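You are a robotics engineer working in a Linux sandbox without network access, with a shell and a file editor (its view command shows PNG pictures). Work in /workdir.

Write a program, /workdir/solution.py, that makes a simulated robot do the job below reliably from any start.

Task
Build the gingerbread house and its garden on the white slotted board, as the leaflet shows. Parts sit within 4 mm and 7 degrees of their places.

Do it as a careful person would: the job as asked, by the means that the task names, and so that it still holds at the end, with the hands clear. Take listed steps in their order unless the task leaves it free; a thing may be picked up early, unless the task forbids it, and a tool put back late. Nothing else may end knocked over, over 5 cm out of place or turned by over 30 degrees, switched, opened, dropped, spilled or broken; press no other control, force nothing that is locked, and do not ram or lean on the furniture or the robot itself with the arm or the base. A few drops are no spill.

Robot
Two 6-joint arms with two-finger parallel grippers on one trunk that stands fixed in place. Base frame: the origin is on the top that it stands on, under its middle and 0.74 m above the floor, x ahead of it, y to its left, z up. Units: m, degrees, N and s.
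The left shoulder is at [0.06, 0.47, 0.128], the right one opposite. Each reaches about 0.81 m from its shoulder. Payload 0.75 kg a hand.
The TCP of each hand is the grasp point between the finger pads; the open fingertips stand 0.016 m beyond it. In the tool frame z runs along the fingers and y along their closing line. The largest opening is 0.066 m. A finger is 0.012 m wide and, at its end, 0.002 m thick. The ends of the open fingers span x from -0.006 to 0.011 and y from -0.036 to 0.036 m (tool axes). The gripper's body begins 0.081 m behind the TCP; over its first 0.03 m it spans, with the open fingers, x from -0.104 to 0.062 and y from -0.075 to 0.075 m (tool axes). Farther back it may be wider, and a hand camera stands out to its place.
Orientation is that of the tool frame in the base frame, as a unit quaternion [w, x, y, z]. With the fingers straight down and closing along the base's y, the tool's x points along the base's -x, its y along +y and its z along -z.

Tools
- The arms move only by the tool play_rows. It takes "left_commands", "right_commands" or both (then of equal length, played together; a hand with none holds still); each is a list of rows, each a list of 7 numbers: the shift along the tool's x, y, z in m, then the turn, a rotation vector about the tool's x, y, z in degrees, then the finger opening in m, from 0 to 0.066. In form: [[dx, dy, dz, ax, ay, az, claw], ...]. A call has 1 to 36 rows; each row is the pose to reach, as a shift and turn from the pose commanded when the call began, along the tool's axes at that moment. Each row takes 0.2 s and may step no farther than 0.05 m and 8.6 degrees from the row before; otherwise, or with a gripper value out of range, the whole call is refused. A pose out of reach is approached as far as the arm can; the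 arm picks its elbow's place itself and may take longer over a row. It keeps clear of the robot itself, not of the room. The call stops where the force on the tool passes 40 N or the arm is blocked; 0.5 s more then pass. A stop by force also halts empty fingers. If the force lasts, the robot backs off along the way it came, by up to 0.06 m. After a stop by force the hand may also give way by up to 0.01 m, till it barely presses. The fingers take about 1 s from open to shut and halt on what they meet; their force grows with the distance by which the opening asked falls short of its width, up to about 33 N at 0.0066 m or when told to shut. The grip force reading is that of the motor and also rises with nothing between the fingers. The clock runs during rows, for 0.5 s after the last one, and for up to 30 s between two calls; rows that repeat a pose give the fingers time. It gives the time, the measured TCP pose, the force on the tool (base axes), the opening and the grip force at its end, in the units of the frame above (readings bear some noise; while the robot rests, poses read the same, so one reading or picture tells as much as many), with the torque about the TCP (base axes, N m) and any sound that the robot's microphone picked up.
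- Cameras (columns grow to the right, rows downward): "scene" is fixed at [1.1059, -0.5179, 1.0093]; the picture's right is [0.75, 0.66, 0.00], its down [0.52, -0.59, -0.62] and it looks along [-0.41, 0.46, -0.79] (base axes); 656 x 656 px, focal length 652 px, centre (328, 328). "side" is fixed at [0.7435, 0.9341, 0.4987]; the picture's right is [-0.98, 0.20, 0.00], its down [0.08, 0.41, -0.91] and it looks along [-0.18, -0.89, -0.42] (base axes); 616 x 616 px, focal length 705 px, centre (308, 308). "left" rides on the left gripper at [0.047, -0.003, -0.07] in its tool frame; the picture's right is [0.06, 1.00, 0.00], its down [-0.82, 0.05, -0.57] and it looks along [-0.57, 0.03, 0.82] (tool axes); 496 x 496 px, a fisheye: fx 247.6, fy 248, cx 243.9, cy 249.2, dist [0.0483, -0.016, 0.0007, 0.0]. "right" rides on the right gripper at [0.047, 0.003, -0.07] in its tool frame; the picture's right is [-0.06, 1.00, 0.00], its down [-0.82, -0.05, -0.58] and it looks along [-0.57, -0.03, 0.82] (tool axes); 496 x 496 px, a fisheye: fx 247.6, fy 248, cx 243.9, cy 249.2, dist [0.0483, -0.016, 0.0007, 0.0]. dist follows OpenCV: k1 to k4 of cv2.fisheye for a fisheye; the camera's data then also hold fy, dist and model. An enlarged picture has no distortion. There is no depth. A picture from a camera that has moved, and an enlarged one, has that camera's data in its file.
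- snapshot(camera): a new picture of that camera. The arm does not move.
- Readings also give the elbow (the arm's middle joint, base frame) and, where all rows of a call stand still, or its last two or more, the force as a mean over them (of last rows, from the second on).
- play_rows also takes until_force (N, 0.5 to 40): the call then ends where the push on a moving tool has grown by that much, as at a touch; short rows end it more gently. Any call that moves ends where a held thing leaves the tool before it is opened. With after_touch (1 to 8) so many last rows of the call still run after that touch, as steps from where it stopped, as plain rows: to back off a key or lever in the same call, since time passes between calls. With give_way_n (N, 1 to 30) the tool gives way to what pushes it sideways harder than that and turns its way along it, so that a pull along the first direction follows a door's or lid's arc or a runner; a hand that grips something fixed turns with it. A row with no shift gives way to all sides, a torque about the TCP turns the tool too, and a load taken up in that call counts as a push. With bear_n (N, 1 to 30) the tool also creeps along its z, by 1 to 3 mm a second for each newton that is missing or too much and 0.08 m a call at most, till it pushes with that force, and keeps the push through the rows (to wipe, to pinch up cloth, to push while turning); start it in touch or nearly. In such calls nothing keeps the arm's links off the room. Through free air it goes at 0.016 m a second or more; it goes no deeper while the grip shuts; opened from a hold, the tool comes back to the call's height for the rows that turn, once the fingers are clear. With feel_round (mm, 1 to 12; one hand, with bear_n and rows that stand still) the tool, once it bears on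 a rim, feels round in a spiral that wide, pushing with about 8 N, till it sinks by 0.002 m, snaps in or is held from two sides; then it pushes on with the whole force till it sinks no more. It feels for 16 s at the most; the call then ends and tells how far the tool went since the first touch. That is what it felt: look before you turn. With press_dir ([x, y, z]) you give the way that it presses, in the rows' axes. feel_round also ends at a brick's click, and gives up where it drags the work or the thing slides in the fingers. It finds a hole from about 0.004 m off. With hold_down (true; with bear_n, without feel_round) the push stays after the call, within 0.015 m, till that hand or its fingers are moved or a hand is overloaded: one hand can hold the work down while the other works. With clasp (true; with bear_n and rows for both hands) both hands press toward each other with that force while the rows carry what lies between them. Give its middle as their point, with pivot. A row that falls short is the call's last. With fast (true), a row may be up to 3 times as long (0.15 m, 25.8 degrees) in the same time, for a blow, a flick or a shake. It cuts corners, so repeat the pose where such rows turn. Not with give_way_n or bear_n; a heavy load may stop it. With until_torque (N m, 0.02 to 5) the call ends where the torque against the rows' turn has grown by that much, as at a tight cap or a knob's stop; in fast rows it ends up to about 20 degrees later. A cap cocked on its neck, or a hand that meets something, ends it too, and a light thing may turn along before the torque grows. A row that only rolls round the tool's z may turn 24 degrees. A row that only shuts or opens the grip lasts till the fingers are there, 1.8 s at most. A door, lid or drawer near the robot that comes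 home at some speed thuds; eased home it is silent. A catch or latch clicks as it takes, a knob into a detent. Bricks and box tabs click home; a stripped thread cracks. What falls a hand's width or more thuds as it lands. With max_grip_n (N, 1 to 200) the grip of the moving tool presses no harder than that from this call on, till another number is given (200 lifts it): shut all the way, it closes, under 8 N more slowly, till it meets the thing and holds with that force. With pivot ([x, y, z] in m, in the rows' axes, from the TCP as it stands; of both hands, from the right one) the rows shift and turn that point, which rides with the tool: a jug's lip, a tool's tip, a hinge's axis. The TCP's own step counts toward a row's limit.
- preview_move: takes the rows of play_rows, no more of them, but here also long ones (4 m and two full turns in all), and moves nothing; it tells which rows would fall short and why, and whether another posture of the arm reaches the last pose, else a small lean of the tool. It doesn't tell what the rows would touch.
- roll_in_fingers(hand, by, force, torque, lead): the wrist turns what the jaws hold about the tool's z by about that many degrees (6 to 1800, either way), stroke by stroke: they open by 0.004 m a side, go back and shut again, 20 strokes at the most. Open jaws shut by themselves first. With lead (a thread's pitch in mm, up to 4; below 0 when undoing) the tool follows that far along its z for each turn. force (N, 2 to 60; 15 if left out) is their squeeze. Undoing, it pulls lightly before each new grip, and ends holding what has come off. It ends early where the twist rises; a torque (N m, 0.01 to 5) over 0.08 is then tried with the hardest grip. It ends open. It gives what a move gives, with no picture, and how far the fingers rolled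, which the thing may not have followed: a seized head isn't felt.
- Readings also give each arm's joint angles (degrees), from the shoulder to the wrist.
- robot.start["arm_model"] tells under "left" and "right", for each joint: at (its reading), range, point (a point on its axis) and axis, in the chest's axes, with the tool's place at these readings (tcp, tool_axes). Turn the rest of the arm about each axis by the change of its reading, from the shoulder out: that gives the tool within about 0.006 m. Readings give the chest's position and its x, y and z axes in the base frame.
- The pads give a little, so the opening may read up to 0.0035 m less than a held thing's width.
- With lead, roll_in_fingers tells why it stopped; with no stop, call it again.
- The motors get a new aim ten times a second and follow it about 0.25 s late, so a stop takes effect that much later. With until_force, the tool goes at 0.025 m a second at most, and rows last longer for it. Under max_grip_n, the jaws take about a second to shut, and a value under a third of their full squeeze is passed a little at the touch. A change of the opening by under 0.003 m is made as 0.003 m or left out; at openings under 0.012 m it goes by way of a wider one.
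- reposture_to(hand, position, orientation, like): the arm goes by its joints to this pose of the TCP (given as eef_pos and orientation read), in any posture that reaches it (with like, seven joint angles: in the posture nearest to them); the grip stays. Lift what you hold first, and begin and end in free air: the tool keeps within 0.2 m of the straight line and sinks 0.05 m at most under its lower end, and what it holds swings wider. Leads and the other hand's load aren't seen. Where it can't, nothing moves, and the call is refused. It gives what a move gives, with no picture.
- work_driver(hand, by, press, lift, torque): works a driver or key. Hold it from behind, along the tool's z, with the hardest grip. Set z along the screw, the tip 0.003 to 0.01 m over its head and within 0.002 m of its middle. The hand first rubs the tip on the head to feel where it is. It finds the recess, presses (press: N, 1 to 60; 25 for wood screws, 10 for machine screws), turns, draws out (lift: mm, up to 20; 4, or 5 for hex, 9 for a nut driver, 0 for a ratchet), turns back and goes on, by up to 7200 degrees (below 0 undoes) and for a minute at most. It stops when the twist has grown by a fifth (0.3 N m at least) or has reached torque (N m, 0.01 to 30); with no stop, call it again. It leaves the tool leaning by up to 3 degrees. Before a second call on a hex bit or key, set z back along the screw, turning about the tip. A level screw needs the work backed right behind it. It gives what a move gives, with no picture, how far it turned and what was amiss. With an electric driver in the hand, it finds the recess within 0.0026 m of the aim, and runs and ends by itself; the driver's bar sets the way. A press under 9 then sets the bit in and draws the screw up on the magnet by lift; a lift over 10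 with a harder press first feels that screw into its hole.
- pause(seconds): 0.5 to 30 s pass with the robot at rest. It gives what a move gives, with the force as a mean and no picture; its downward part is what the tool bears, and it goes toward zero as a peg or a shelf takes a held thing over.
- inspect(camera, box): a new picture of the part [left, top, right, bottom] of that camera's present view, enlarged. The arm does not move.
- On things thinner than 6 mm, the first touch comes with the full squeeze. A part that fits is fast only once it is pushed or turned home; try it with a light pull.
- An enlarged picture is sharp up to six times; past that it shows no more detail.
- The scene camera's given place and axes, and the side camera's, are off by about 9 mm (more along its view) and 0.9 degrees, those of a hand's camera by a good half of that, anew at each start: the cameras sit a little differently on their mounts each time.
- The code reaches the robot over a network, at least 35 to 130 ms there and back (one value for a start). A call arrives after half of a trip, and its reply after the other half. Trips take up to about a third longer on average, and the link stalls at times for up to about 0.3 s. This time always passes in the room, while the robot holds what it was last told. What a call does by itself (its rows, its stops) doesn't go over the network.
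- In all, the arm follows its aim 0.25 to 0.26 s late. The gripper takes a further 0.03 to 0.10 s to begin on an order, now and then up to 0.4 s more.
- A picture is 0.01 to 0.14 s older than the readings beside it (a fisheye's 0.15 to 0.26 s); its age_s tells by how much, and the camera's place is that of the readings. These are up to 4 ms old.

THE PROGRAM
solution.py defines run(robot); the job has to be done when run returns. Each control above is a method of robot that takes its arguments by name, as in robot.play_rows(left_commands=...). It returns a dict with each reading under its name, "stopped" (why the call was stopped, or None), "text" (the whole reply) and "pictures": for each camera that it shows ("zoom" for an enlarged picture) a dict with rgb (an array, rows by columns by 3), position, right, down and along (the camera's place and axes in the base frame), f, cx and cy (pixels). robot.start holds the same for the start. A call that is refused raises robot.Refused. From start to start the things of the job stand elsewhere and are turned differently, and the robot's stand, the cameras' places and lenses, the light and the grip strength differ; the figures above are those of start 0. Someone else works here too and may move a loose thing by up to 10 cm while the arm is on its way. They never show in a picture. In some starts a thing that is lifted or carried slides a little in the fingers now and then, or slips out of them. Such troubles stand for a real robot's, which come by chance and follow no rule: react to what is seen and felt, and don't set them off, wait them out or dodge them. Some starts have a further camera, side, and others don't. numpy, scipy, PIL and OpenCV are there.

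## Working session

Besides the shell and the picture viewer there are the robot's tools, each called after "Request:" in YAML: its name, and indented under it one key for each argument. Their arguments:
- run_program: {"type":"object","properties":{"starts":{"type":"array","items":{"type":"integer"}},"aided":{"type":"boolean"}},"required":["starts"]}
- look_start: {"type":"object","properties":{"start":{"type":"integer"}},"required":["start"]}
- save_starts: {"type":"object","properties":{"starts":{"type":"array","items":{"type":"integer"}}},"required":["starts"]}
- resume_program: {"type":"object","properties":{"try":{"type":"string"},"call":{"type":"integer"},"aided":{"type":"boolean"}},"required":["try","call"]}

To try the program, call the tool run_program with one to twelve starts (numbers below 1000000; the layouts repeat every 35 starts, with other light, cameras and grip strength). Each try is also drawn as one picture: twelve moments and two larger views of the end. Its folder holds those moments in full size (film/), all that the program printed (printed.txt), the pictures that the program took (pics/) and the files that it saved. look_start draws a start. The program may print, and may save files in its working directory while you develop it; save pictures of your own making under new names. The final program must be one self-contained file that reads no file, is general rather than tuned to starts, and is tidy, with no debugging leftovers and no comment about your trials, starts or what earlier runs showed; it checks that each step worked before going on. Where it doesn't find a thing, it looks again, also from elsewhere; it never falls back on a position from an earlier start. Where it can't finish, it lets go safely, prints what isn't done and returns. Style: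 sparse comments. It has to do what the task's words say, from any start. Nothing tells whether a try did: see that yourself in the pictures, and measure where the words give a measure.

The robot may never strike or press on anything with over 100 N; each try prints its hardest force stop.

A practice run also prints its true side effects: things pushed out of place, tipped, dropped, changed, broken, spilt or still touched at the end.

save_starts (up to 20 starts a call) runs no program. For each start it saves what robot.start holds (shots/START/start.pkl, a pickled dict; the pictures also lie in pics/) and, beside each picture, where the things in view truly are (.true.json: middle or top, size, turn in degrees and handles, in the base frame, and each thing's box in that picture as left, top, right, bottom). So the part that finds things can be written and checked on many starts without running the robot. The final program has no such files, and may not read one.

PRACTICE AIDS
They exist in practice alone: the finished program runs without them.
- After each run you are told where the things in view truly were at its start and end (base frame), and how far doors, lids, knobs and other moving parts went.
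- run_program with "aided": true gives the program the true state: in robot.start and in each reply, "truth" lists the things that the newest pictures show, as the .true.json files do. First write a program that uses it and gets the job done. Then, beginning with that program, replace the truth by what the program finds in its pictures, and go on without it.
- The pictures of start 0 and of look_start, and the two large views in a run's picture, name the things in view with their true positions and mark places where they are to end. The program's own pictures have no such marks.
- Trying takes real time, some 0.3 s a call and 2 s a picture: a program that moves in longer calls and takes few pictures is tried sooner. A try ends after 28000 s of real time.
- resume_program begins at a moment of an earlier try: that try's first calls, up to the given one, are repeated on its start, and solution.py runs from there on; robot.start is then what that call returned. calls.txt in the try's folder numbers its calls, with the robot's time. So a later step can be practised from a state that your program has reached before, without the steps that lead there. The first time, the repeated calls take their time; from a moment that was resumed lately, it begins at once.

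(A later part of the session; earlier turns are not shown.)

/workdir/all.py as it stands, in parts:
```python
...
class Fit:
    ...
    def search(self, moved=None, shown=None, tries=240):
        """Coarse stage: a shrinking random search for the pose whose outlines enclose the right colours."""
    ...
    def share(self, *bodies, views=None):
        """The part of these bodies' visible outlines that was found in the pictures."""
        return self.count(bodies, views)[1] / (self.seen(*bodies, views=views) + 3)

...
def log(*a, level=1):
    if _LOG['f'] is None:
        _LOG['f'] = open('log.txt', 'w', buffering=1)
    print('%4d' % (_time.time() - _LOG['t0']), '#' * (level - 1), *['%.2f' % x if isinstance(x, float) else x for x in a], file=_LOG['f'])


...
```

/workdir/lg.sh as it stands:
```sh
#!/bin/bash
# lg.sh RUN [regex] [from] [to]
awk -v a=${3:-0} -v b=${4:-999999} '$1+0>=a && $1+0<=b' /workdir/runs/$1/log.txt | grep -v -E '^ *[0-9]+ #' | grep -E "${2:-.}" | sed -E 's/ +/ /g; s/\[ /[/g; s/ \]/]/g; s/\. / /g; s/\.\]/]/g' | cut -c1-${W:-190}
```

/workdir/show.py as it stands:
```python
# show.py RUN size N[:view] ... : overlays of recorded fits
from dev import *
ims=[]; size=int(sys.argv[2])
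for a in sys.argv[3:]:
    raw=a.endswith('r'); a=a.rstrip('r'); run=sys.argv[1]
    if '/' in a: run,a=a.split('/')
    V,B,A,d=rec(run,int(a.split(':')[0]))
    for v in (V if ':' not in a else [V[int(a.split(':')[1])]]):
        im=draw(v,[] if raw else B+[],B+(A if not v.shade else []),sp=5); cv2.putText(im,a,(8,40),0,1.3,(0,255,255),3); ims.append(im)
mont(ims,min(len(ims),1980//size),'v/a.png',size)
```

View /workdir/v/a.png

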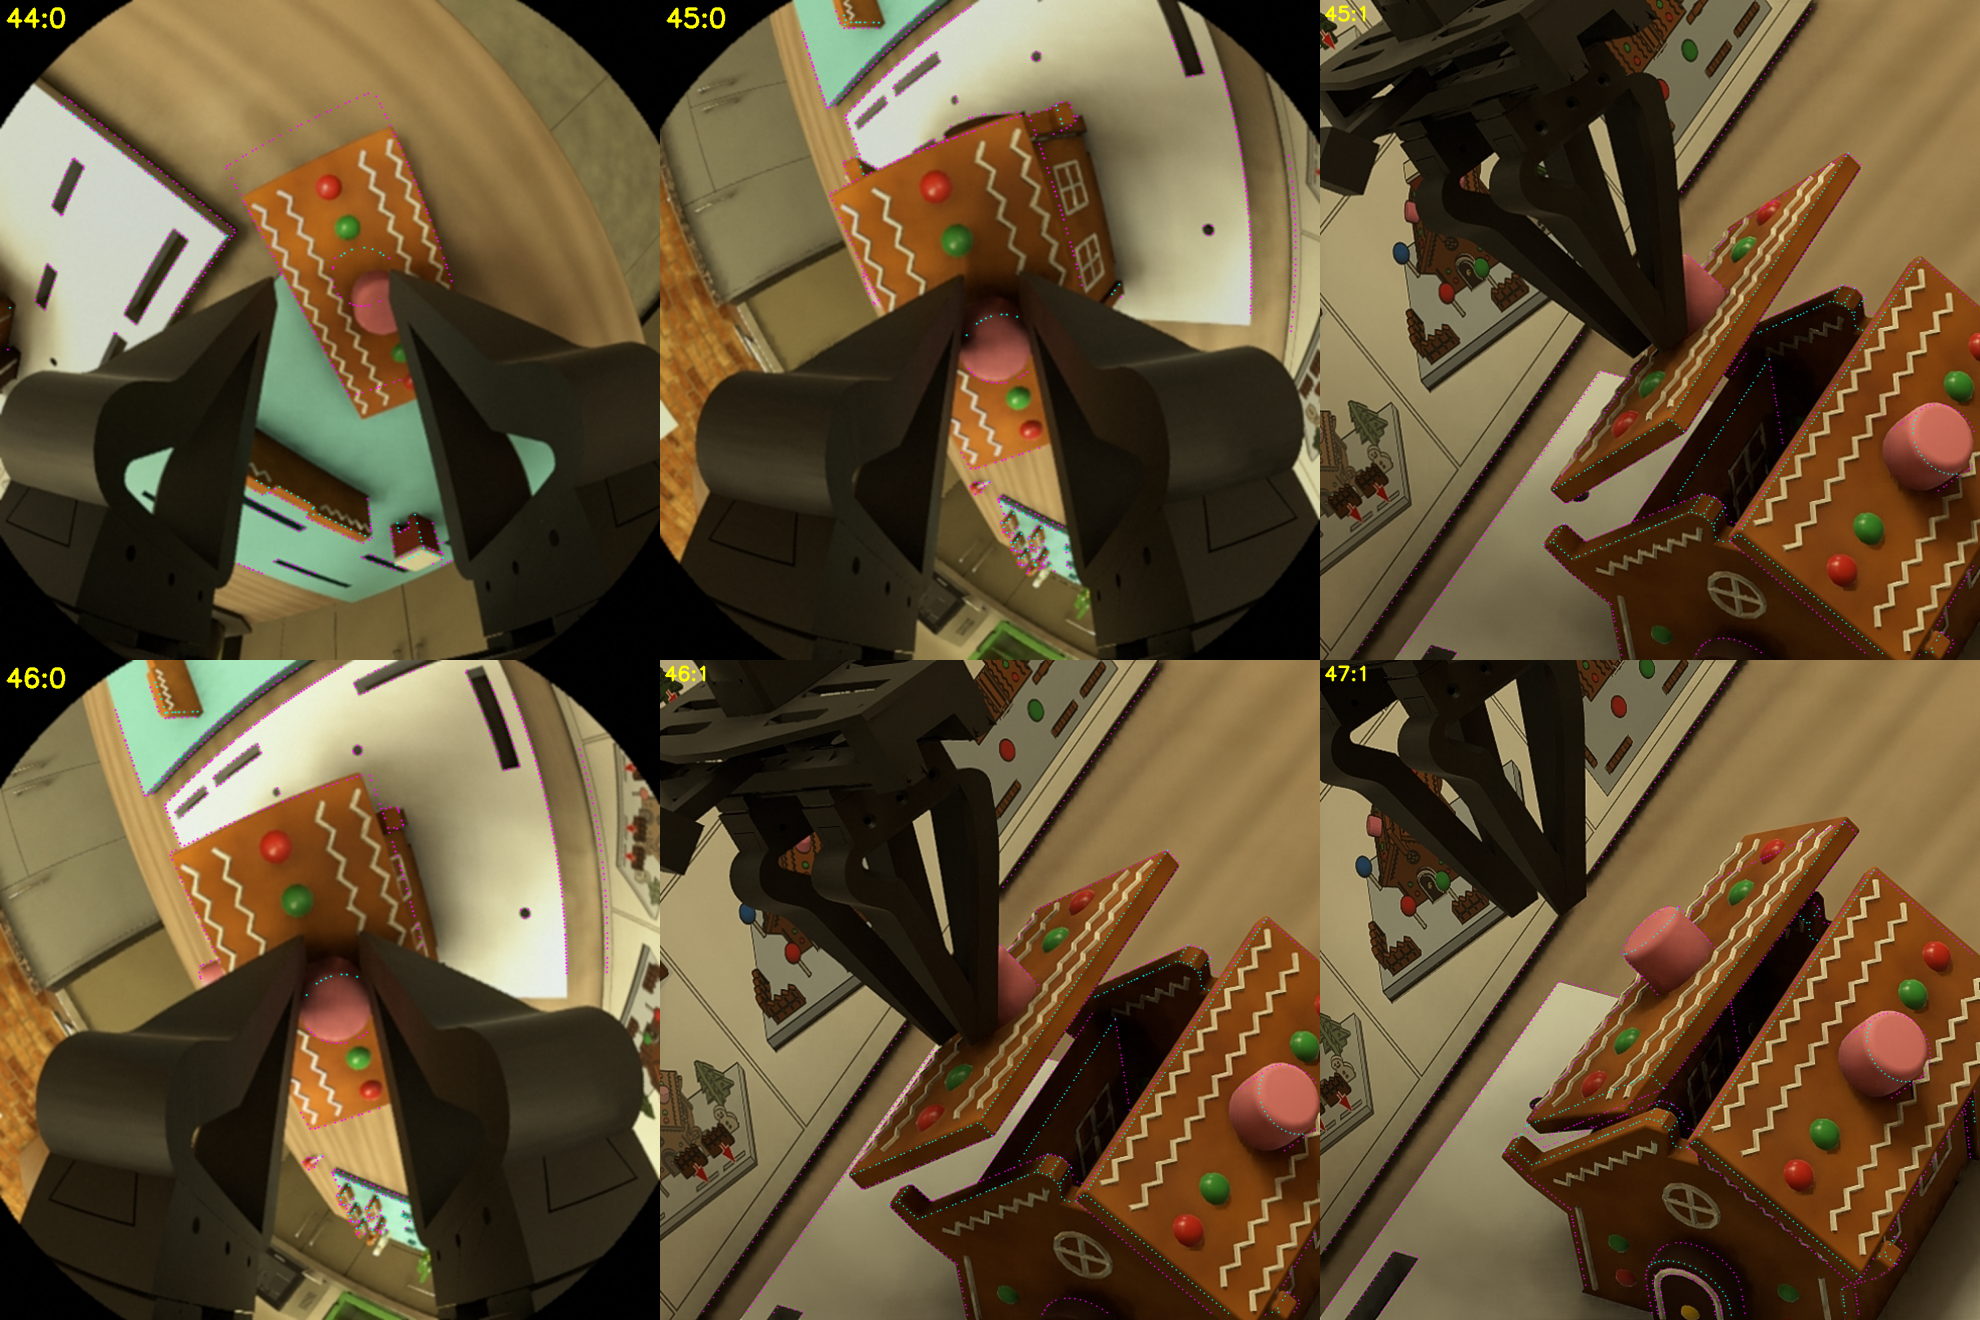

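```bash
cd /workdir && python3 show.py 032_start243 660 47:0 51:1 53:0 61:0 61:1 61:2; W=200 ./lg.sh 032_start243 'roof|PUSH|board' 0 1150 | tail -30;  awk '$1>=1376 && $1<=1384' runs/032_start243/log.txt | grep -v LAG | cut -c1-150
```

```text
 48 base board 0.94 [524 58.7 0 0 0 3.1]
 50 observe s share 0.87 1112 | garden rack 0.69/163 [-4.5 8 0 0 0 -0.2] | house rack 0.77/242 [-3.9 3.3 0 0 0 -0.2] | board 0.93/390 [-2.2 3.7 0 0 0 -0.1] | camera 0.00/0 [1.6 10.3 -9.7 0.9 -0.1 0.3]
 360 find roof 1.20 [628 -357.1 13.4 -0.8 0.7 177.2] 0.76
 393 find roof 1.15 [638.6 -139.7 14.3 0.1 -0.4 -121.5] 0.40
 708 PUSH garden rack [532 355.7 0 0 0 -8.8] to [486.5 468 0 0 0 -2.7] 1.99 ('left', array([77., -120]), array([-0 , 26.6, 178]), array([-31.68, 116.9]))
 751 PUSH house rack [510.7 -266.8 0 0 0 -2.7] to [465 -388 0 0 0 -0.8] 3.54 ('right', array([40.5, 140]), array([17., 0., 0]), array([-52.05, -118.62]))
 771 PUSH board [509.4 74.5 0 0 0 3.1] to [426.9 -110 0 0 0 0] 3.32 ('left', array([54., 100]), array([24.3, 2.4, -90.9]), array([-72.07, -188.8]))
 794 observe hs share 0.88 1697 | board 0.95/836 [18 -5.7 0 0 0 7.8] rec 23
 794 PUSH board [446 -120.8 0 0 0 4.4] to [426.9 -110 0 0 0 0] 3.75 ('right', array([135., -40]), array([-3.9, 22.5, 87.2]), array([-21.81, -1.7]))
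 813 observe hs share 0.84 1260 | board 0.86/417 [1.5 0.5 -0 0 0 0.3] rec 25
1091 FETCH roof 4.02 inf [0 0 15] tilt 40.00
1102 observe h share 0.82 366 | roof 0.63/109 [-2.1 -4.8 0 -3.2 0.9 2.7] rec 41
1134 observe hs share 0.75 1000 | roof 0.63/218 [-0.8 0.9 -0.3 -3.5 -3 -1.8] rec 42
<run_path>.Interrupted: no roof is to be found
1376    observe h share 0.83 776 rec 60
1378 #     roof 0.46 0.05 209.00 [372.64 -82.81 101.95] 42.16 -0.40
1378 #     roof 0.46 0.01 239.00 [372.53 -76.25 111.29] 29.62 3.41
1383 #     roof 0.34 0.05 76.00 [394.55 -13.74  35.74] 7.25 -2.08
1383 #     roof 0.26 0.05 74.00 [409.17  -2.56  32.66] 13.19 -2.86
1383 #     roof 0.39 0.04 56.00 [385.64 -63.62  37.23] 144.18 -1.93
1383  find roof 0.49 [380.5 -82.7  93.3  32.8 -32.8 -83.6] 42.16
1383    seek [371.35 -75.12 110.77] ['roof'] rec 61
1383 #   route 2 2.00
```

View /workdir/v/a.png

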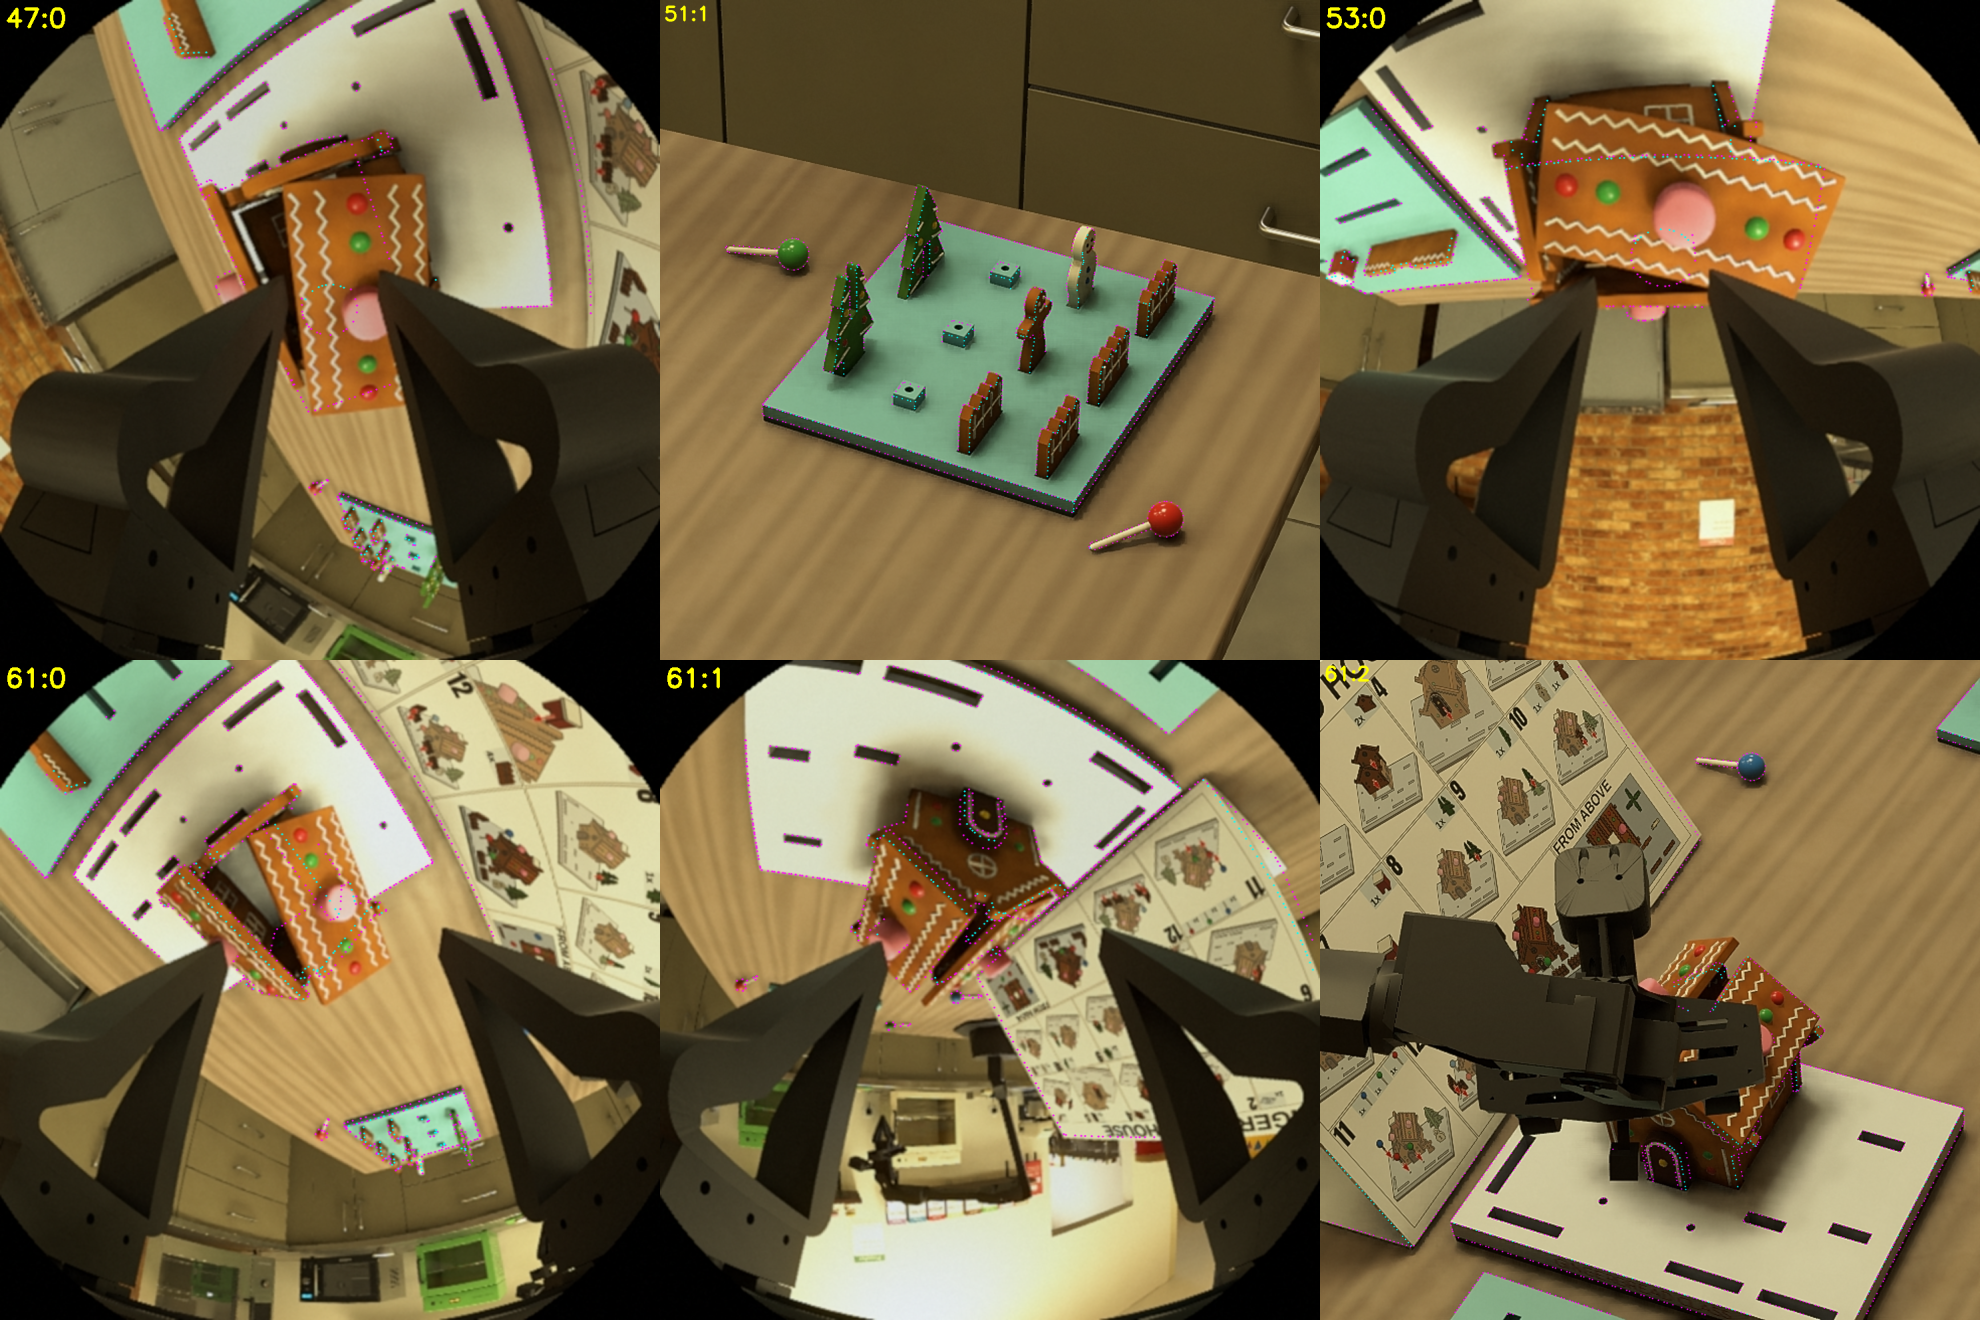

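```bash
cd /workdir && cat src/e_plan.py; python3 - <<'E'
import re,glob,collections
import numpy as np
W=collections.defaultdict(list)
for f in sorted(glob.glob('runs/02[5-9]_*/log.txt')+glob.glob('runs/03*/log.txt')):
    last=None
    for l in open(f):
        m=re.search(r'observe (\w+) share.*\| ([a-z ]+) ([\d.]+)/(\d+) \[(.*?)\]',l)
        if m: last=(m[2],float(m[3]),np.array(m[5].split(),float),l.split()[-1])
        m=re.search(r'gripped ([\d.]+)',l)
        if m and last: W[last[0].split()[-1]].append((float(m[1]),last[1],f.split('/')[1],last[3],last[2]))
for k,v in W.items():
    a=np.array([x[:2] for x in v]); print(k,len(a),'width',np.percentile(a[:,0],[0,1,3,10,50,100]).round(1),'agree',np.percentile(a[:,1],[0,1,3,10,50]).round(2))
for x in sorted(W['roof'],key=lambda x:x[0])[:8]: print(x)
print()
for x in sorted(W['roof'],key=lambda x:x[1])[:12]: print(x)
E
```

```text
# ---------------------------------------------------------------- keeping clear

def clearance(shape, poses, others, cap, table=True):
    """The least distance, up to cap, between a shape at each of these poses and the others or the table."""
    least = np.minimum(apply(poses, shape.corners)[..., 2].min(1), cap) if table else np.full(len(poses), float(cap))
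    for other in others:
        rel = inv(other.T) @ poses
        near = np.flatnonzero(other.shape.distance(apply(rel, shape.centre[None])[:, 0]) < shape.radius + cap)
        if len(near):
            reach = shape.distance(apply(inv(rel[near]), other.shape.centre[None])[:, 0])
            near = near[reach < other.shape.radius + cap]
        if len(near):
            least[near] = np.min([least[near], other.shape.distance(apply(rel[near], shape.cloud)).min(1),
                                  shape.distance(apply(inv(rel[near]), other.shape.cloud)).min(1)], 0)
    return least


def room(arm, q, others, opening, cap, load=None, table=True):
    """The clearance of the arm and its load at each posture, beyond what its coarser parts need anyway."""
    upper, fore, tool = arm.poses(q)
    items = [(f, tool @ shift(y=s * opening / 2), 0) for f, s in zip(FINGERS, (1, -1))]
    items += [(shape, tool, 3) for shape in PALM] + [(LINKS[0], upper, 10), (LINKS[1], fore, 10)]
    items += [(load.shape, tool @ load.rel, 0)] if load else []
    return np.min([clearance(shape, poses, others, cap + need, table) - need for shape, poses, need in items], 0)


def raised(arm, q, height):
    """The posture with the tool that much higher, drawn towards the shoulder as far as need be."""
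    T = arm.poses(q)[2]
    inward = unit((arm.base[:3, 3] - T[:3, 3]) * [1, 1, 0])
    options = arm.joints(np.array([shift(*(inward * d + UP * height)) @ T for d in (0, 25, 50, 80, 120)]))
    options[:, 5] = np.clip(q[5] + wrap(options[:, 5] - q[5]), LOWEST[5] + .01, HIGHEST[5] - .01)
    cost = np.minimum(strain(options), 99) + np.arange(5) * .7
    return options[cost.argmin()] if cost.min() < 99 else q - [0, height / 500, 0, 0, 0, 0]


def route(arm, goal, others, opening):
    """Postures that lead to the goal well clear of everything."""
    def backed(q):
        p = arm.joints(arm.poses(q)[2] @ shift(z=-35))
        return p if np.isfinite(strain(p)) and abs(p[5] - q[5]) < 1 else q

    def ways():
        for first, last in (([arm.q], [goal]), ([arm.q, backed(arm.q)], [backed(goal), goal])):
            yield first + last
            ends = first[-1], last[0]
            heights = [arm.poses(q)[2][2, 3] for q in ends]
            for top in (0, 35, 70, 110, 160, 220):
                a, b = (raised(arm, q, max(heights) + top - z) for q, z in zip(ends, heights))
                yield first + [a, b] + last
            yield first + [a, np.r_[a[0], b[1:]], b] + last
            yield first + [a, np.r_[b[0], a[1:]], b] + last

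    best = (-np.inf, None)
    for way in ways():
        q = np.vstack([arm.q, arm.timed(way, 14.)])
        free = room(arm, q, others, opening, 22, arm.held)
        gone = np.r_[0, np.cumsum(norm(np.diff(arm.poses(q)[2][:, :3, 3], axis=0), axis=1))]
        need = np.minimum(20, np.minimum(free[0] - 2 + .2 * gone, free[-1] - 2 + .2 * (gone[-1] - gone)))
        if np.all(free > np.minimum(need - 1, 1)):
            best = max(best, ((free - need).min(), way), key=lambda b: b[0])
        if best[0] >= 0:
            break
    log('  route', len(best[1] or ()), best[0], level=2)  #D
    if best[1] is None:
        raise Interrupted('no free way')
    return best[1]


# ---------------------------------------------------------------- grasps

def pinch(point, frame, tilt):
    """The tool with its pads at a point: it closes along the frame's y and leans about that axis."""
    return shift(*point) @ frame @ turn(1, rad(tilt)) @ DOWN @ shift(*-PAD)


def symmetries(kind):
    return turn(2, rad(np.arange(0, 360, 15 if kind in LOLLIPOPS else 180)))


@functools.lru_cache(None)
def grasps(kind):
    """The ways to hold a thing: the tool's poses in its frame, the widths gripped and the costs."""
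    shape, rows, one, across = SHAPES[kind], [], np.eye(4), turn(2, rad(90))
    if kind in LOLLIPOPS:
        for t, a, b, depth in itertools.product(range(10, 121, 10), (0, -22, 22, -42, 42, -62, 62), (0, 180), (2, -2, -5)):
            tool = pinch((0, 0, STICK), one, t) @ about(PAD, turn(2, rad(a + b))) @ shift(z=depth)
            # The stick must not hide behind the ball from the hand's camera.
            shown = np.degrees(np.arccos(-tool[2, :3] @ SIGHT))
            cost = (t / 60) ** 2 + (a / 25) ** 2 + (max(42 - shown, 0) / 10) ** 2 + (max(shown - 75, 0) / 40) ** 2
            if shown > 28 and (t > 50 or depth == 2 and abs(a) < 50):
                rows.append((tool, 2 * BALL, cost + (2 - depth) ** 2 / 2.5))
    elif kind == 'roof':
        rows = [(pinch((0, 0, 15), turn(2, rad(a)), t), 22, (t / 35) ** 2)
                for a in range(0, 180, 15) for t in range(-50, 51, 10)]
    elif kind == 'chimney':
        rows = [(pinch((0, 0, z), F, t), 23, (t / 60) ** 2 + abs(z - 21) / 6)
                for F in (one, across) for z in (18, 21, 24) for t in range(-150, 151, 10)]
        rows += [(pinch((0, 0, 16.5), turn(0, rad(a)), t), 33, 10) for a in (90, -90) for t in range(0, 180, 10)]
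    elif kind == 'door':
        rows = [(pinch((0, y, z), across, t), 28, (t / 45) ** 2 + abs(y) / 3 + abs(z - 38) / 12)
                for y in (-1.5, 0, 1.5) for z in (32, 38, 42) for t in range(-60, 61, 6)]
    else:
        ring = np.array([(x, 0, z) for x, z in arc(1, 0, 0, 345)])
        liked = min(shape.high[2] - 14, 50)
        places = (-17, 17) if kind == 'pointed tree' else range(-42, 43, 6)
        for x, z in itertools.product(places, np.arange(shape.high[2] - 6, 22, -5)):
            cover = np.mean(shape.distance(np.vstack([ring * r + (x, 0, z) for r in (2, 4, 6)])) < 0)
            rows += [(pinch((x, 0, z), one, t), 8, (t / 35) ** 2 + (x / 16) ** 2 + ((z - liked) / 20) ** 2 + 8 * (1 - cover))
                     for t in range(-50, 51, 10) if cover > .7]
    return [np.array(column) for column in zip(*rows)]


def astray(part, T):
    """How far a part's middle is from where it would be at this pose, and by what angle it is turned from it."""
    if part.shape.ball:
        return norm(apply(part.T, part.shape.ball[0]) - apply(T, part.shape.ball[0])), np.arccos(part.T[:3, 2] @ T[:3, 2] * .9999) / 2
    trace = np.trace(inv(T) @ part.T @ symmetries(part.kind), axis1=1, axis2=2).max()
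    return norm(part.centre - apply(T, part.shape.centre)), np.arccos(min(trace / 2 - 1, 1))


def gape(width):
    return np.minimum(np.maximum(width + 12, 26), 66)


EXTREMES = np.array(box(5, 14, (15,)) + box((-14, 26), 75, (-73,)) + box((-104, 66), 10, (-90,)) + box(30, 30, (-215,)))


class Stance:
    """The cost of having the hand on a part with each grasp at each of some poses; clearance is checked on demand."""

    def __init__(self, arm, kind, poses, others, lift=40, wanted=True):
        self.arm, self.others, self.lift = arm, others, lift
        self.tools, self.widths, _ = grasps(kind)
        self.poses = (poses[:, None] @ symmetries(kind)).reshape(-1, 4, 4)
        self.cost = np.full((len(self.tools), len(self.poses)), np.inf)
        lowest = functools.reduce(np.minimum, (self.tools @ np.r_[p, 1] @ self.poses[:, 2].T for p in EXTREMES))
        pairs = np.argwhere((lowest > 1.5) & np.reshape(wanted, (-1, 1)))
        for chunk in np.array_split(pairs, len(pairs) // 3000 + 1):
            q = self.postures(*chunk.T)
            self.cost[tuple(chunk.T)] = strain(q).max(1) + 20 * (np.ptp(q[..., 5], axis=1) > 3)
        self.unchecked, self.bias = np.isfinite(self.cost), 0.

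    def postures(self, rows, columns):
        T = self.poses[columns] @ self.tools[rows]
        return self.arm.joints(np.stack([T, T @ shift(z=-18), T @ shift(z=-45), shift(z=self.lift) @ T], 1))

    def check(self, rows, columns, haste=.12):
        """Adds the cost of narrowness to these entries and tells if the first had it already. The rest grow dearer."""
        fresh = self.unchecked[rows, columns]
        for width in np.unique(self.widths[rows[fresh]]):
            i = fresh & (self.widths[rows] == width)
            q = self.postures(rows[i], columns[i])[:, :3]
            free = room(self.arm, q.reshape(-1, 6), self.others, gape(width), 9).reshape(-1, 3).min(1)
            self.cost[rows[i], columns[i]] += np.where(free < 1, np.inf, ((9 - free) / 3.5) ** 2) - self.bias
        self.unchecked[rows, columns] = False
        self.cost += haste * self.unchecked
        self.bias += haste
        return not fresh[0]

    def by_grasp(self):
        for _ in range(16):
            self.check(np.arange(len(self.cost)), self.cost.argmin(1))
        return np.where(self.unchecked, np.inf, self.cost).min(1)

    def by_pose(self, costs, count):
        """For each of the given poses, the least cost of taking the part there."""
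        for _ in range(12):
            total = (self.cost.T + costs).reshape(count, -1)
            self.check(*np.divmod(total.argmin(1) + np.arange(count) * total.shape[1], len(costs))[::-1])
        return (np.where(self.unchecked, np.inf, self.cost).T + costs).reshape(count, -1).min(1)


def choose(costs, *stances):
    """The grasp that suits all these stances best: its cost, its index, and the pose chosen in each."""
    for _ in range(150):
        total = costs + sum(s.cost.min(1) for s in stances)
        rows = np.argsort(total)[:min(24, np.isfinite(total).sum())]
        if not len(rows):
            break
        if all([s.check(rows, s.cost[rows].argmin(1), .05) for s in stances]):
            return (total[rows[0]], rows[0], *[s.cost[rows[0]].argmin() for s in stances])
    return (np.inf,) + (0,) * (1 + len(stances))
lollipop 226 width [ 0.  17.8 18.  18.2 19.1 19.8] agree [0.57 0.69 0.76 0.8  0.9 ]
roof 104 width [ 0.  16.9 19.1 19.2 19.4 20. ] agree [0.4  0.54 0.59 0.72 0.88]
wall 82 width [6.4 6.4 6.4 6.4 6.6 6.8] agree [0.84 0.87 0.88 0.91 0.96]
gable 82 width [6.5 6.5 6.5 6.6 6.7 7. ] agree [0.72 0.74 0.76 0.87 0.93]
door 40 width [26.3 26.3 26.4 26.4 26.6 26.9] agree [0.63 0.7  0.81 0.86 0.91]
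ridge 41 width [6.6 6.6 6.6 6.7 6.9 7. ] agree [0.73 0.75 0.77 0.79 0.85]
chimney 63 width [21.7 21.7 21.7 21.8 22.  22.5] agree [0.64 0.74 0.83 0.85 0.92]
tree 74 width [6.6 6.6 6.7 6.7 7.  7.5] agree [0.6  0.61 0.62 0.67 0.82]
snowman 37 width [6.6 6.6 6.6 6.9 7.  7.4] agree [0.6  0.6  0.61 0.77 0.88]
man 37 width [6.9 6.9 7.  7.  7.2 7.5] agree [0.76 0.77 0.78 0.79 0.85]
fence 144 width [6.4 6.4 6.4 6.4 6.6 7. ] agree [0.74 0.74 0.78 0.82 0.88]
(0.0, 0.4, '032_start243', '53', array([ 5.3,  4.5,  1.6,  3. , -3.9, -1.8]))
(16.8, 0.54, '032_start243', '44', array([9.7, 9.8, 0.7, 5.4, 0.3, 7.1]))
(19.1, 0.81, '025_start244', '23', array([ 0.2, -0.1,  0.3, -1.6,  0.2,  0.4]))
(19.1, 0.98, '027_start308', '41', array([-3.8,  2.9,  0.6, -0.1, -0.1,  1.4]))
(19.1, 0.96, '030_start225', '51', array([ 1.6,  2.3, -0.4, -0.1,  0.2,  0.4]))
(19.1, 0.84, '030_start225', '54', array([-2.5, -1.5, -0.5, -2.6,  0.1,  0.1]))
(19.1, 0.81, '030_start232', '18', array([-1.1,  0.5,  0.3,  0.2, -0.2, -0.5]))
(19.1, 0.83, '032_start235', '17', array([-0.3, -0.8,  0.5, -1.4,  0.3, -0.1]))

(0.0, 0.4, '032_start243', '53', array([ 5.3,  4.5,  1.6,  3. , -3.9, -1.8]))
(16.8, 0.54, '032_start243', '44', array([9.7, 9.8, 0.7, 5.4, 0.3, 7.1]))
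(19.6, 0.57, '025_start241', '39', array([ 0.5,  0.1, -0.7, -0.4, -0. ,  0. ]))
(19.5, 0.59, '030_start232', '46', array([2.5, 2.8, 0.1, 2. , 0.9, 1.3]))
(19.9, 0.61, '027_start218', '39', array([-4.1, -1.4,  0.1,  5. ,  3.9, -0.8]))
(19.5, 0.63, '032_start243', '41', array([-2.1, -4.8,  0. , -3.2,  0.9,  2.7]))
(20.0, 0.65, '030_start234', '50', array([ 2.9, -1.7, -0.5,  0.7, -1.4,  1.1]))
(19.5, 0.69, '030_start226', '51', array([ 0.2, -2.1, -0.7, -1.8,  0.6,  0.1]))
(19.9, 0.7, '032_start280', '36', array([ 2.7, -0.5, -0.9,  1.5, -0.4,  1. ]))
(19.4, 0.71, '025_start214', '17', array([ 2. ,  0.1, -0.8, -1.5, -1. , -0.3]))
(19.5, 0.72, '025_start245', '34', array([ 2.4,  0.3, -1.3,  1.6, -0.7,  0.8]))
(19.8, 0.72, '030_start223', '41', array([ 2.5,  0.2, -1.1,  0.7, -1. ,  0.4]))
```

```bash
cd /workdir && sed -n 95,200p src/a_geom.py; grep -n "\.colour(\|\.rgb\|\.tone\|\.maps" src/*.py src/z_debug.txt; grep -n "reply" src/d_arm.py
```

```text
# ---------------------------------------------------------------- shapes

TEAL, WHITE, GINGER, GREEN, RED, PINK, BLUE, DARK, WOOD, CREAM, ANY = COLOURS = range(11)


class Shape:
    """A union of convex pieces, each given as (corner points, colour), with samples along its edges.

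    Rims are the outlines of slots or icing on its faces: (polygon, the plane's frame, the colour round it).
    """

    def __init__(self, pieces, rims=(), ball=None, step=1.5, bevel=1., grain=4.):
        self.ball, self.bevel = ball, bevel
        self.pieces = [(np.array(p, float), ball[2] if c is None else c) for p, c in pieces]
        planes, edges = [], []
        for points, colour in pieces:
            faces, lines = self.facets(np.array(points, float))
            planes.append(faces)
            edges += [(*line, colour, False) for line in lines if colour is not None]
        for outline, T, colour in rims:
            outline = apply(T, np.c_[outline, np.zeros(len(outline))])
            for a, b in zip(outline, np.roll(outline, -1, 0)):
                edges.append((a, b, T[:3, 2], unit(np.cross(T[:3, 2], b - a)), colour, True))
        self.faces = [faces.astype(np.float32) for faces in planes]
        self.planes = np.vstack(self.faces)
        self.first = np.cumsum([0] + [len(p) for p in planes[:-1]])
        self.corners = np.vstack([p for p, _ in pieces]).astype(float)
        self.low, self.high = self.corners.min(0), self.corners.max(0)
        self.centre = (self.low + self.high) / 2
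        self.radius = norm(self.corners - self.centre, axis=1).max()
        rows = []
        for a, b, n1, n2, colour, rim in edges:
            n = max(1, round(norm(b - a) / step))
            line = np.r_[unit(b - a), n1, n2, colour, rim, norm(b - a) / n]
            rows.append(np.c_[a + np.outer((np.arange(n) + .5) / n, b - a), np.tile(line, (n, 1))])
        rows = np.vstack(rows)
        p, n1, n2 = rows[:, :3], rows[:, 6:9], rows[:, 9:12]
        buried = np.min([self.distance(p + .3 * unit(d)) for d in (n1 + n2, n1 - n2, n2 - n1)], 0) < 0
        self.edges = rows[~buried | (rows[:, 13] > 0)]
        cloud = np.vstack([self.corners, self.edges[self.edges[:, 13] == 0, :3]])
        self.cloud = cloud[np.unique(np.floor(cloud / grain + .31), axis=0, return_index=True)[1]]

    @staticmethod
    def facets(points):
        hull = ConvexHull(points)
        eq = hull.equations
        lines = []
        for i, neighbours in enumerate(hull.neighbors):
            for k, j in enumerate(neighbours):
                if i < j and eq[i, :3] @ eq[j, :3] < .9995:
                    a, b = points[np.delete(hull.simplices[i], k)]
                    lines.append((a, b, eq[i, :3], eq[j, :3]))
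        return eq[np.unique(eq.round(3) + 0., axis=0, return_index=True)[1]], lines

    @functools.lru_cache(None)
    def skin(self, count):
        """Samples of the surface: point, normal, colour and area."""
        rows = []
        for points, colour in self.pieces:
            hull = ConvexHull(points)
            for t, eq in zip(points[hull.simplices], hull.equations):
                rows.append(np.r_[t.ravel(), eq[:3], colour, norm(np.cross(t[1] - t[0], t[2] - t[0])) / 2])
        rows, i = np.array(rows), np.arange(count) + .5
        area = np.cumsum(rows[:, 13])
        rows = rows[np.searchsorted(area, i / count * area[-1])]
        a, b = i * .754878 % 1, i * .56984 % 1
        weights = np.c_[np.minimum(a, b), np.abs(a - b), 1 - np.maximum(a, b)]
        p = np.einsum('nk,nki->ni', weights, rows[:, :9].reshape(-1, 3, 3))
        return np.c_[p, rows[:, 9:13], np.full(count, area[-1] / count)][self.distance(p + .3 * rows[:, 9:12]) > 0]

    def heights(self, points):
        return points.astype(np.float32) @ self.planes[:, :3].T + self.planes[:, 3]

    def distance(self, points):
        p = np.ones((4, points.size // 3), np.float32)
        p[:3] = points.reshape(-1, 3).T
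        return functools.reduce(np.minimum, [(faces @ p).max(0) for faces in self.faces]).reshape(points.shape[:-1])

    def entry(self, points, eye, margin=0.):
        """For each piece, how far along the way from each point to the eye it is left (-1 if missed)."""
        b = self.heights(points) - margin
        slope = self.heights(eye) - margin - b
        t = -b / np.where(np.abs(slope) < 1e-6, 1e-6, slope)
        enter = np.maximum.reduceat(np.where(slope <= -1e-6, t, 0), self.first, axis=1)
        leave = np.minimum.reduceat(np.where(slope > -1e-6, t, 1), self.first, axis=1)
        return np.where(np.maximum(enter, 0) < np.minimum(leave, 1), leave, -1)


def box(x, y, z):
    return list(itertools.product(*[(-v, v) if np.isscalar(v) else v for v in (x, y, z)]))


def arc(radius, z, first=-90, last=90):
    return [(radius * np.cos(a), z + radius * np.sin(a)) for a in rad(np.arange(first, last + 1, 15))]


def rod(radius, z0, z1):
    return [(x, y, z) for x, y in arc(radius, 0, 0, 345) for z in (z0, z1)]


def plate(colour, whole, paired=(), icing=()):
    """An 8 mm biscuit from half outlines (x, z) that span its middle or stand on both sides of it."""
    pieces = [[(s * x, y, z) for x, z in half for s in (-1, 1) for y in (-4, 4)] for half in whole]
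    pieces += [[(s * x, y, z) for x, z in half for y in (-4, 4)] for half in paired for s in (-1, 1)]
src/b_vision.py:39:        self.rgb = np.asarray(picture['rgb'], np.float32)
src/b_vision.py:40:        self.size = np.array(self.rgb.shape[1::-1])
src/b_vision.py:44:        self.tone = np.sqrt(cv2.GaussianBlur(self.rgb, (0, 0), .5) + 4) * 16
src/b_vision.py:45:        self.maps = {}
src/b_vision.py:75:        if not self.maps:
src/b_vision.py:76:            log = np.log(cv2.GaussianBlur(self.rgb, (0, 0), .6) + 6)
src/b_vision.py:89:            self.maps = {(c, 0): m for c, m in enumerate(like)}
src/b_vision.py:90:        if (colour, blur) not in self.maps:
src/b_vision.py:91:            self.maps[colour, blur] = cv2.GaussianBlur(self.maps[colour, 0], (0, 0), blur)
src/b_vision.py:92:        return self.maps[colour, blur]
src/b_vision.py:243:                image, d = view.colour(colour, blur), n[index] * blur * 1.6
src/b_vision.py:271:                change = norm(np.diff(lookup(view.tone, u), axis=2)[:, :, 0], axis=-1)
src/b_vision.py:302:                profile[i] = sum(lookup(view.tone, w[i] + s * side[i]) for s in (-1, 0, 1)) / 3
src/b_vision.py:310:                like = lookup(view.colour(colour), w[index])
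src/c_find.py:36:        self.view, self.maps = view, {}
src/c_find.py:50:        if colour not in self.maps:
src/c_find.py:51:            like = self.view.colour(colour)
src/c_find.py:52:            self.maps[colour] = like * (1 - self.taken[colour]) * (1 - .5 * self.covered) - .6 * (1 - like) * (1 - self.covered)
src/c_find.py:53:        return self.maps[colour]
src/d_arm.py:250:            view.maps = {(DARK, 0): np.clip((other.tone - view.tone).mean(2) / 8 - .5, 0, 1)}
src/z_debug.txt:21:        im = cv2.resize(view.rgb[..., ::-1].astype(np.uint8), None, fx=k, fy=k, interpolation=cv2.INTER_CUBIC)
src/z_debug.txt:37:    V = [dict(jpg=cv2.imencode('.png', v.rgb[..., ::-1].astype(np.uint8))[1], f=v.f, c=v.c, dist=v.dist, T=v.camera.T, shade=[(b.T, (FINGERS + PALM + LINKS).index(b.shape), b.margin) for b in v.shade]) for v in views]
src/z_debug.txt:68:    job.whole.maps = {}
111:    def read(self, reply):
112:        self.reply = reply
113:        w, *xyz = reply[self.name + '_orientation']
114:        T = shift(*np.array(reply[self.name + '_eef_pos']) * 1000)
117:        self.width = reply[self.name + '_grip_width'] * 1000
155:                                              like=list(self.reply[self.name + '_joint angles'])))
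171:            if self.reply['stopped']:
172:                log('STOPPED', self.reply['text'])  #D
174:                raise Interrupted(self.reply['stopped'])
197:        log('  follow', len(path), 'dq', np.degrees(self.q - path[-1]), 'way', self.way.astype(int), 'dp', self.tool.T[:3, 3] - self.poses(path[-1])[2][:3, 3], 'F', self.reply[self.name + '_wrist_force'], level=2)  #D
```

```bash
cd /workdir && sed -n 200,345p src/a_geom.py; sed -n 235,265p src/d_arm.py
```

```text
    pieces += [[(s * x, y, z) for x, z in half for y in (-4, 4)] for half in paired for s in (-1, 1)]
    rims = [(outline, at(0, 0, 0, a) @ turn(0, rad(90)) @ shift(z=4.4), colour) for outline in icing for a in (0, 180)]
    return Shape([(p, colour) for p in pieces], rims)


def lollipop(colour):
    ring = [(np.cos(a), np.sin(a)) for a in rad(np.arange(0, 360, 45))]
    ball = [(BALL * np.cos(e) * x, BALL * np.cos(e) * y, STICK + BALL * np.sin(e))
            for e in rad([-68, -23, 23, 68]) for x, y in ring]
    return Shape([(rod(1.2, 0, 1) + rod(2.5, 2, STICK), WHITE), (ball, None)], ball=(np.array([0, 0, STICK]), BALL, colour))


def slotted(size, colour, seats, extra=()):
    rims = [(np.multiply([(-1, -1), (-1, 1), (1, 1), (1, -1)], size[:2]) / 2, shift(z=size[2]), colour)]
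    for kind, T in seats:
        half, top = TAB.get(kind, 0) + .3, T @ shift(z=size[2] - T[2, 3])
        if kind in TAB:
            rims.append(([(-half, -4.3), (half, -4.3), (half, 4.3), (-half, 4.3)], top, colour))
        elif not extra:
            rims.append((arc(2.8, 0, 0, 345)[::2], top, colour))
    return Shape([(box(size[0] / 2, size[1] / 2, (5.5, size[2])), colour), *extra], rims, step=2., bevel=0., grain=8.)


BALL, STICK = 11., 51.5
LOLLIPOPS = {'blue lollipop': BLUE, 'red lollipop': RED, 'green lollipop': GREEN}
TAB = {'wall': 30, 'gable': 45, 'door': 14, 'ridge': 59, 'notched tree': 15, 'pointed tree': 15,
       'snowman': 13, 'man': 13, 'fence': 25}
BOARD_TOP, RACK_TOP, FLOOR = 20., 14., 6.
HOUSE = at(-20, 35, FLOOR, 90)
ROOF = turn(0, rad(40)) @ shift(0, 32, 0)

# The leaflet's steps in order: each part and its place on the board.
STEPS = [
    ('wall', at(-59, 35, FLOOR, 90)), ('wall', at(19, 35, FLOOR, 90)),
    ('gable', at(-20, 80, FLOOR)), ('gable', at(-20, -10, FLOOR)),
    ('door', at(-20, -22.7, FLOOR)),
    ('roof', HOUSE @ shift(0, -55, 66.5) @ ROOF), ('roof', HOUSE @ at(0, 55, 66.5, 180) @ ROOF),
    ('ridge', HOUSE @ shift(z=86)), ('chimney', HOUSE @ shift(z=115)),
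    ('notched tree', at(95, 55, FLOOR)), ('pointed tree', at(95, 55, BOARD_TOP, 90)),
    ('snowman', at(106, -22, FLOOR)), ('man', at(52, -32, FLOOR)),
    ('blue lollipop', at(-115, 50, FLOOR)), ('red lollipop', at(-52, -52, FLOOR)),
    ('green lollipop', at(10, -52, FLOOR)),
    ('fence', at(-123, -45, FLOOR, 90)), ('fence', at(-90, -84, FLOOR)),
    ('fence', at(35, -84, FLOOR)), ('fence', at(98, -84, FLOOR))]
BUILDING, GARDEN = range(9), range(9, 20)
BOARD_SEATS = [(k, T) for k, T in STEPS if T[2, 3] == FLOOR]
RACK_SEATS = {
    'house rack': [(k, at(x, y, 5, 90)) for k, x, y in (
        ('wall', -40, -88), ('wall', -100, 88), ('gable', -40, 55), ('gable', -100, -55),
        ('door', 18, -112), ('ridge', 18, 65))],
    'garden rack': [(k, at(x, y, 5, 90)) for k, x, y in (
        ('notched tree', -80, -55), ('pointed tree', -80, 55), ('fence', 28, -82), ('man', 28, 0),
        ('snowman', 28, 80), ('fence', 82, -82), ('fence', 82, 0), ('fence', 82, 82),
        ('green lollipop', -26, -75), ('blue lollipop', -26, 0), ('red lollipop', -26, 75))]}

SHAPES = {
    'board': slotted((270, 200, BOARD_TOP), WHITE, BOARD_SEATS),
    'house rack': slotted((270, 280, RACK_TOP), TEAL, RACK_SEATS['house rack']),
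    'garden rack': slotted((220, 240, RACK_TOP), TEAL, RACK_SEATS['garden rack'],
                           [(box((-34, -18), (y - 8, y + 8), (10, 22)), TEAL) for y in (-75, 0, 75)]),
    'leaflet': Shape([([(x, y, z) for y in (-209, 209) for x, z in ((0, 0), (-150, 262), (-160, 0))], WHITE)],
                     step=3., bevel=0., grain=12.),
    'wall': plate(GINGER, [[(30, 0), (30, 20)], [(40, 14.3), (40, 72)]]),
    'gable': plate(GINGER, [[(45, 0), (45, 60)], [(45, 50.3), (57.3, 59.7), (55, 66.5), (22.2, 94)]],
                   [[(4.5, 90), (4.5, 100), (7.5, 103), (11.5, 103), (27, 90)],
                    [(57.3, 59.7), (64.5, 68.8), (60.7, 72), (51.5, 63.1)]]),
    'door': plate(DARK, [[(14, 0)] + arc(14, 44, 0)],
                  icing=[[(8.8, 15), (11.2, 15)] + arc(11.2, 44, 0, 180) + [(-11.2, 15), (-8.8, 15)] + arc(8.8, 44, 0, 180)[::-1]]),
    'ridge': plate(GINGER, [[(59, 6.3), (59, 38)], [(38, 0), (40, 2), (40, 10)]],
                   [[(52, 0), (50, 2), (50, 10), (59, 10), (59, 0)],
                    [(12.5, 30), (12.5, 40), (14.5, 42), (59, 42), (59, 30)]]),
    'notched tree': plate(GREEN, [[(15, 0), (15, 30)], [(30.5, 22), (17.3, 48.3)]],
                          [[(4.5, 44), (25.5, 44), (14, 65.7), (4.5, 65.7)],
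                           [(4.5, 60), (18.5, 65.7), (8.5, 83.5), (6.5, 83.5), (4.5, 81.5)]]),
    'pointed tree': plate(GREEN, [[(23.1, 35.3), (14.3, 52.5)], [(18.5, 52.5), (0, 82)]],
                          [[(6.5, 0), (4.5, 2), (4.5, 12), (15, 12), (15, 0)],
                           [(4.5, 8.5), (31, 8.5), (17.1, 35.3), (4.5, 35.3)],
                           [(4.5, 30.7), (25.5, 30.7), (20.7, 40), (4.5, 40)]]),
    'snowman': plate(CREAM, [[(13, 0), (13, 20)], arc(17, 29), arc(11, 53)]),
    'man': plate(GINGER, [[(13, 0), (13, 17), (8, 31)], [(8, 25), (8, 50)], [(8, 37.5), (19, 40), (21, 44), (19.5, 48), (8, 48.5)], arc(9.2, 57)]),
    'fence': plate(GINGER, [[(25, 0), (25, 36.5)]],
                   [[(x - 6.25, 36.5), (x, 43), (x + 6.25, 36.5), (x, 30)] for x in (6.25, 18.75)]),
    'roof': Shape([(box(59, 31.5, (0, 6)), GINGER), (rod(11, 4, 23.4), PINK)]),
    'chimney': Shape([(box(11.75, 11.75, (9, 28.5)), RED), (box(11.75, (4.5, 11.75), (0, 12)), RED),
                      (box(11.75, (-11.75, -4.5), (0, 12)), RED), (box(12.6, 12.6, (28.5, 33)), WHITE)]),
    **{kind: lollipop(colour) for kind, colour in LOLLIPOPS.items()}}


def section(x0, x1, y0, y1, z):
    return box((x0, x1), (y0, y1), (z,))


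# The gripper in its tool frame; the finger is the one on the +y side, shut.
KNUCKLE = section(-16.8, 17.3, 4.5, 20.6, -28)
FINGER_TIP = section(-1.2, 8.5, .1, 1.8, 15.5) + KNUCKLE
FINGER_ROOT = KNUCKLE + section(-21, 29, 6.2, 26, -44) + section(-24, 29, 7.7, 26, -58) + section(-16, 24, 8, 26, -78)
FINGERS = [Shape([(np.array(p) * [1, side, 1], DARK) for p in (FINGER_TIP, FINGER_ROOT)], bevel=0.) for side in (1, -1)]
TIPS = [Shape([(np.array(FINGER_TIP) * [1, side, 1], DARK)], step=.7, bevel=0.) for side in (1, -1)]
for tip in TIPS:
    tip.edges = tip.edges[tip.edges[:, 2] > -24]
PALM = [Shape([(box(*size), DARK)], step=8., grain=8.) for size in (
    ((46, 66), 8, (-88, -66)), ((-14, 26), 75, (-105, -73)), ((-28, 37), 27, (-215, -88)),
    ((-104, -50), 24, (-140, -92)), ((-50, -28), 15, (-135, -110)))]
LINKS = [Shape([(box(*size), DARK)], step=15., grain=15.) for size in (((-80, 25), 40, (0, 330)), (28, 35, (-20, 310)))]
PAD = np.array([3.7, 0, 12])
SIGHT = unit(PAD - [47, 0, -70])


class Body:
    """A thing, a tool or a camera, posed in the frame of its parent."""

    def __init__(self, kind, T, parent=None, shape=None):
        self.kind, self.parent, self.shape = kind, parent, shape or SHAPES.get(kind)
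        self.pivot = np.zeros(3) if self.shape is None else self.shape.centre
        self.T, self.cov, self.margin = T, np.zeros((6, 6)), .5

    @property
    def T(self):
        return self.rel if self.parent is None else self.parent.T @ self.rel

    @T.setter
    def T(self, T):
        self.rel = T if self.parent is None else inv(self.parent.T) @ T

    @property
    def centre(self):
        return apply(self.T, self.shape.centre)

    def attach(self, parent):
        T, self.parent = self.T, parent
        self.T = T

    def doubt(self, *sigma, frame=None):
        A = np.eye(6) if frame is None else adjoint(inv(self.T @ shift(*self.pivot)) @ frame)
        self.cov = self.cov + A @ spread(*sigma) @ A.T

    def frozen(self):
        twin = Body(self.kind, self.T, None, self.shape)
        twin.margin = self.margin
        return twin

    def line(self):
        return [self] + ([] if self.parent is None else self.parent.line())

    def distance(self, points):
        return self.shape.distance(apply(inv(self.T), points))
        self.follow([self.q], touching=True)

    def grip(self, opening, **options):
        self.send([self.command], [opening], **options)

    def view(self, shade=()):
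        return View(self.robot.snapshot(camera=self.name)['pictures'][self.name], self.camera, shade)

    def calibrate(self):
        """Finds the camera's true place on the hand from the fingertips, which stand out by moving between two pictures."""
        shots = []
        for opening in (14, 66):
            self.grip(opening)
            shots.append((self.view(), [Body('finger', f.T, self.tool, shape) for f, shape in zip(self.fingers, TIPS)]))
        for (view, _), (other, _) in (shots, shots[::-1]):
            view.maps = {(DARK, 0): np.clip((other.tone - view.tone).mean(2) / 8 - .5, 0, 1)}
        given = self.camera.rel
        for offset in sorted(itertools.product((0, -8, 8), repeat=3), key=norm):
            self.camera.rel, cov, shares = shift(*offset) @ given, spread(4, 4, 4, .4, .4, .4), []
            for view, tips in (shots[1], *shots):
                free = {self.camera: cov, **{tip: spread(0, .4, 0, 0, 0, 0) for tip in tips}}
                fit = Fit([view], tips, free, tips).search().refine()
                cov, found = fit.covariance(self.camera) + spread(1.5, 1.5, 1.5, .1, .1, .1), self.camera.rel
                shares.append(fit.share(*tips))
                fit.undo()
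                self.camera.rel = found
            log('calibrate', self.name, np.array(shares), self.camera.rel[:3, 3])  #D
            if min(shares[1:]) > .85:
                return True
        self.camera.rel = given
        return False
```

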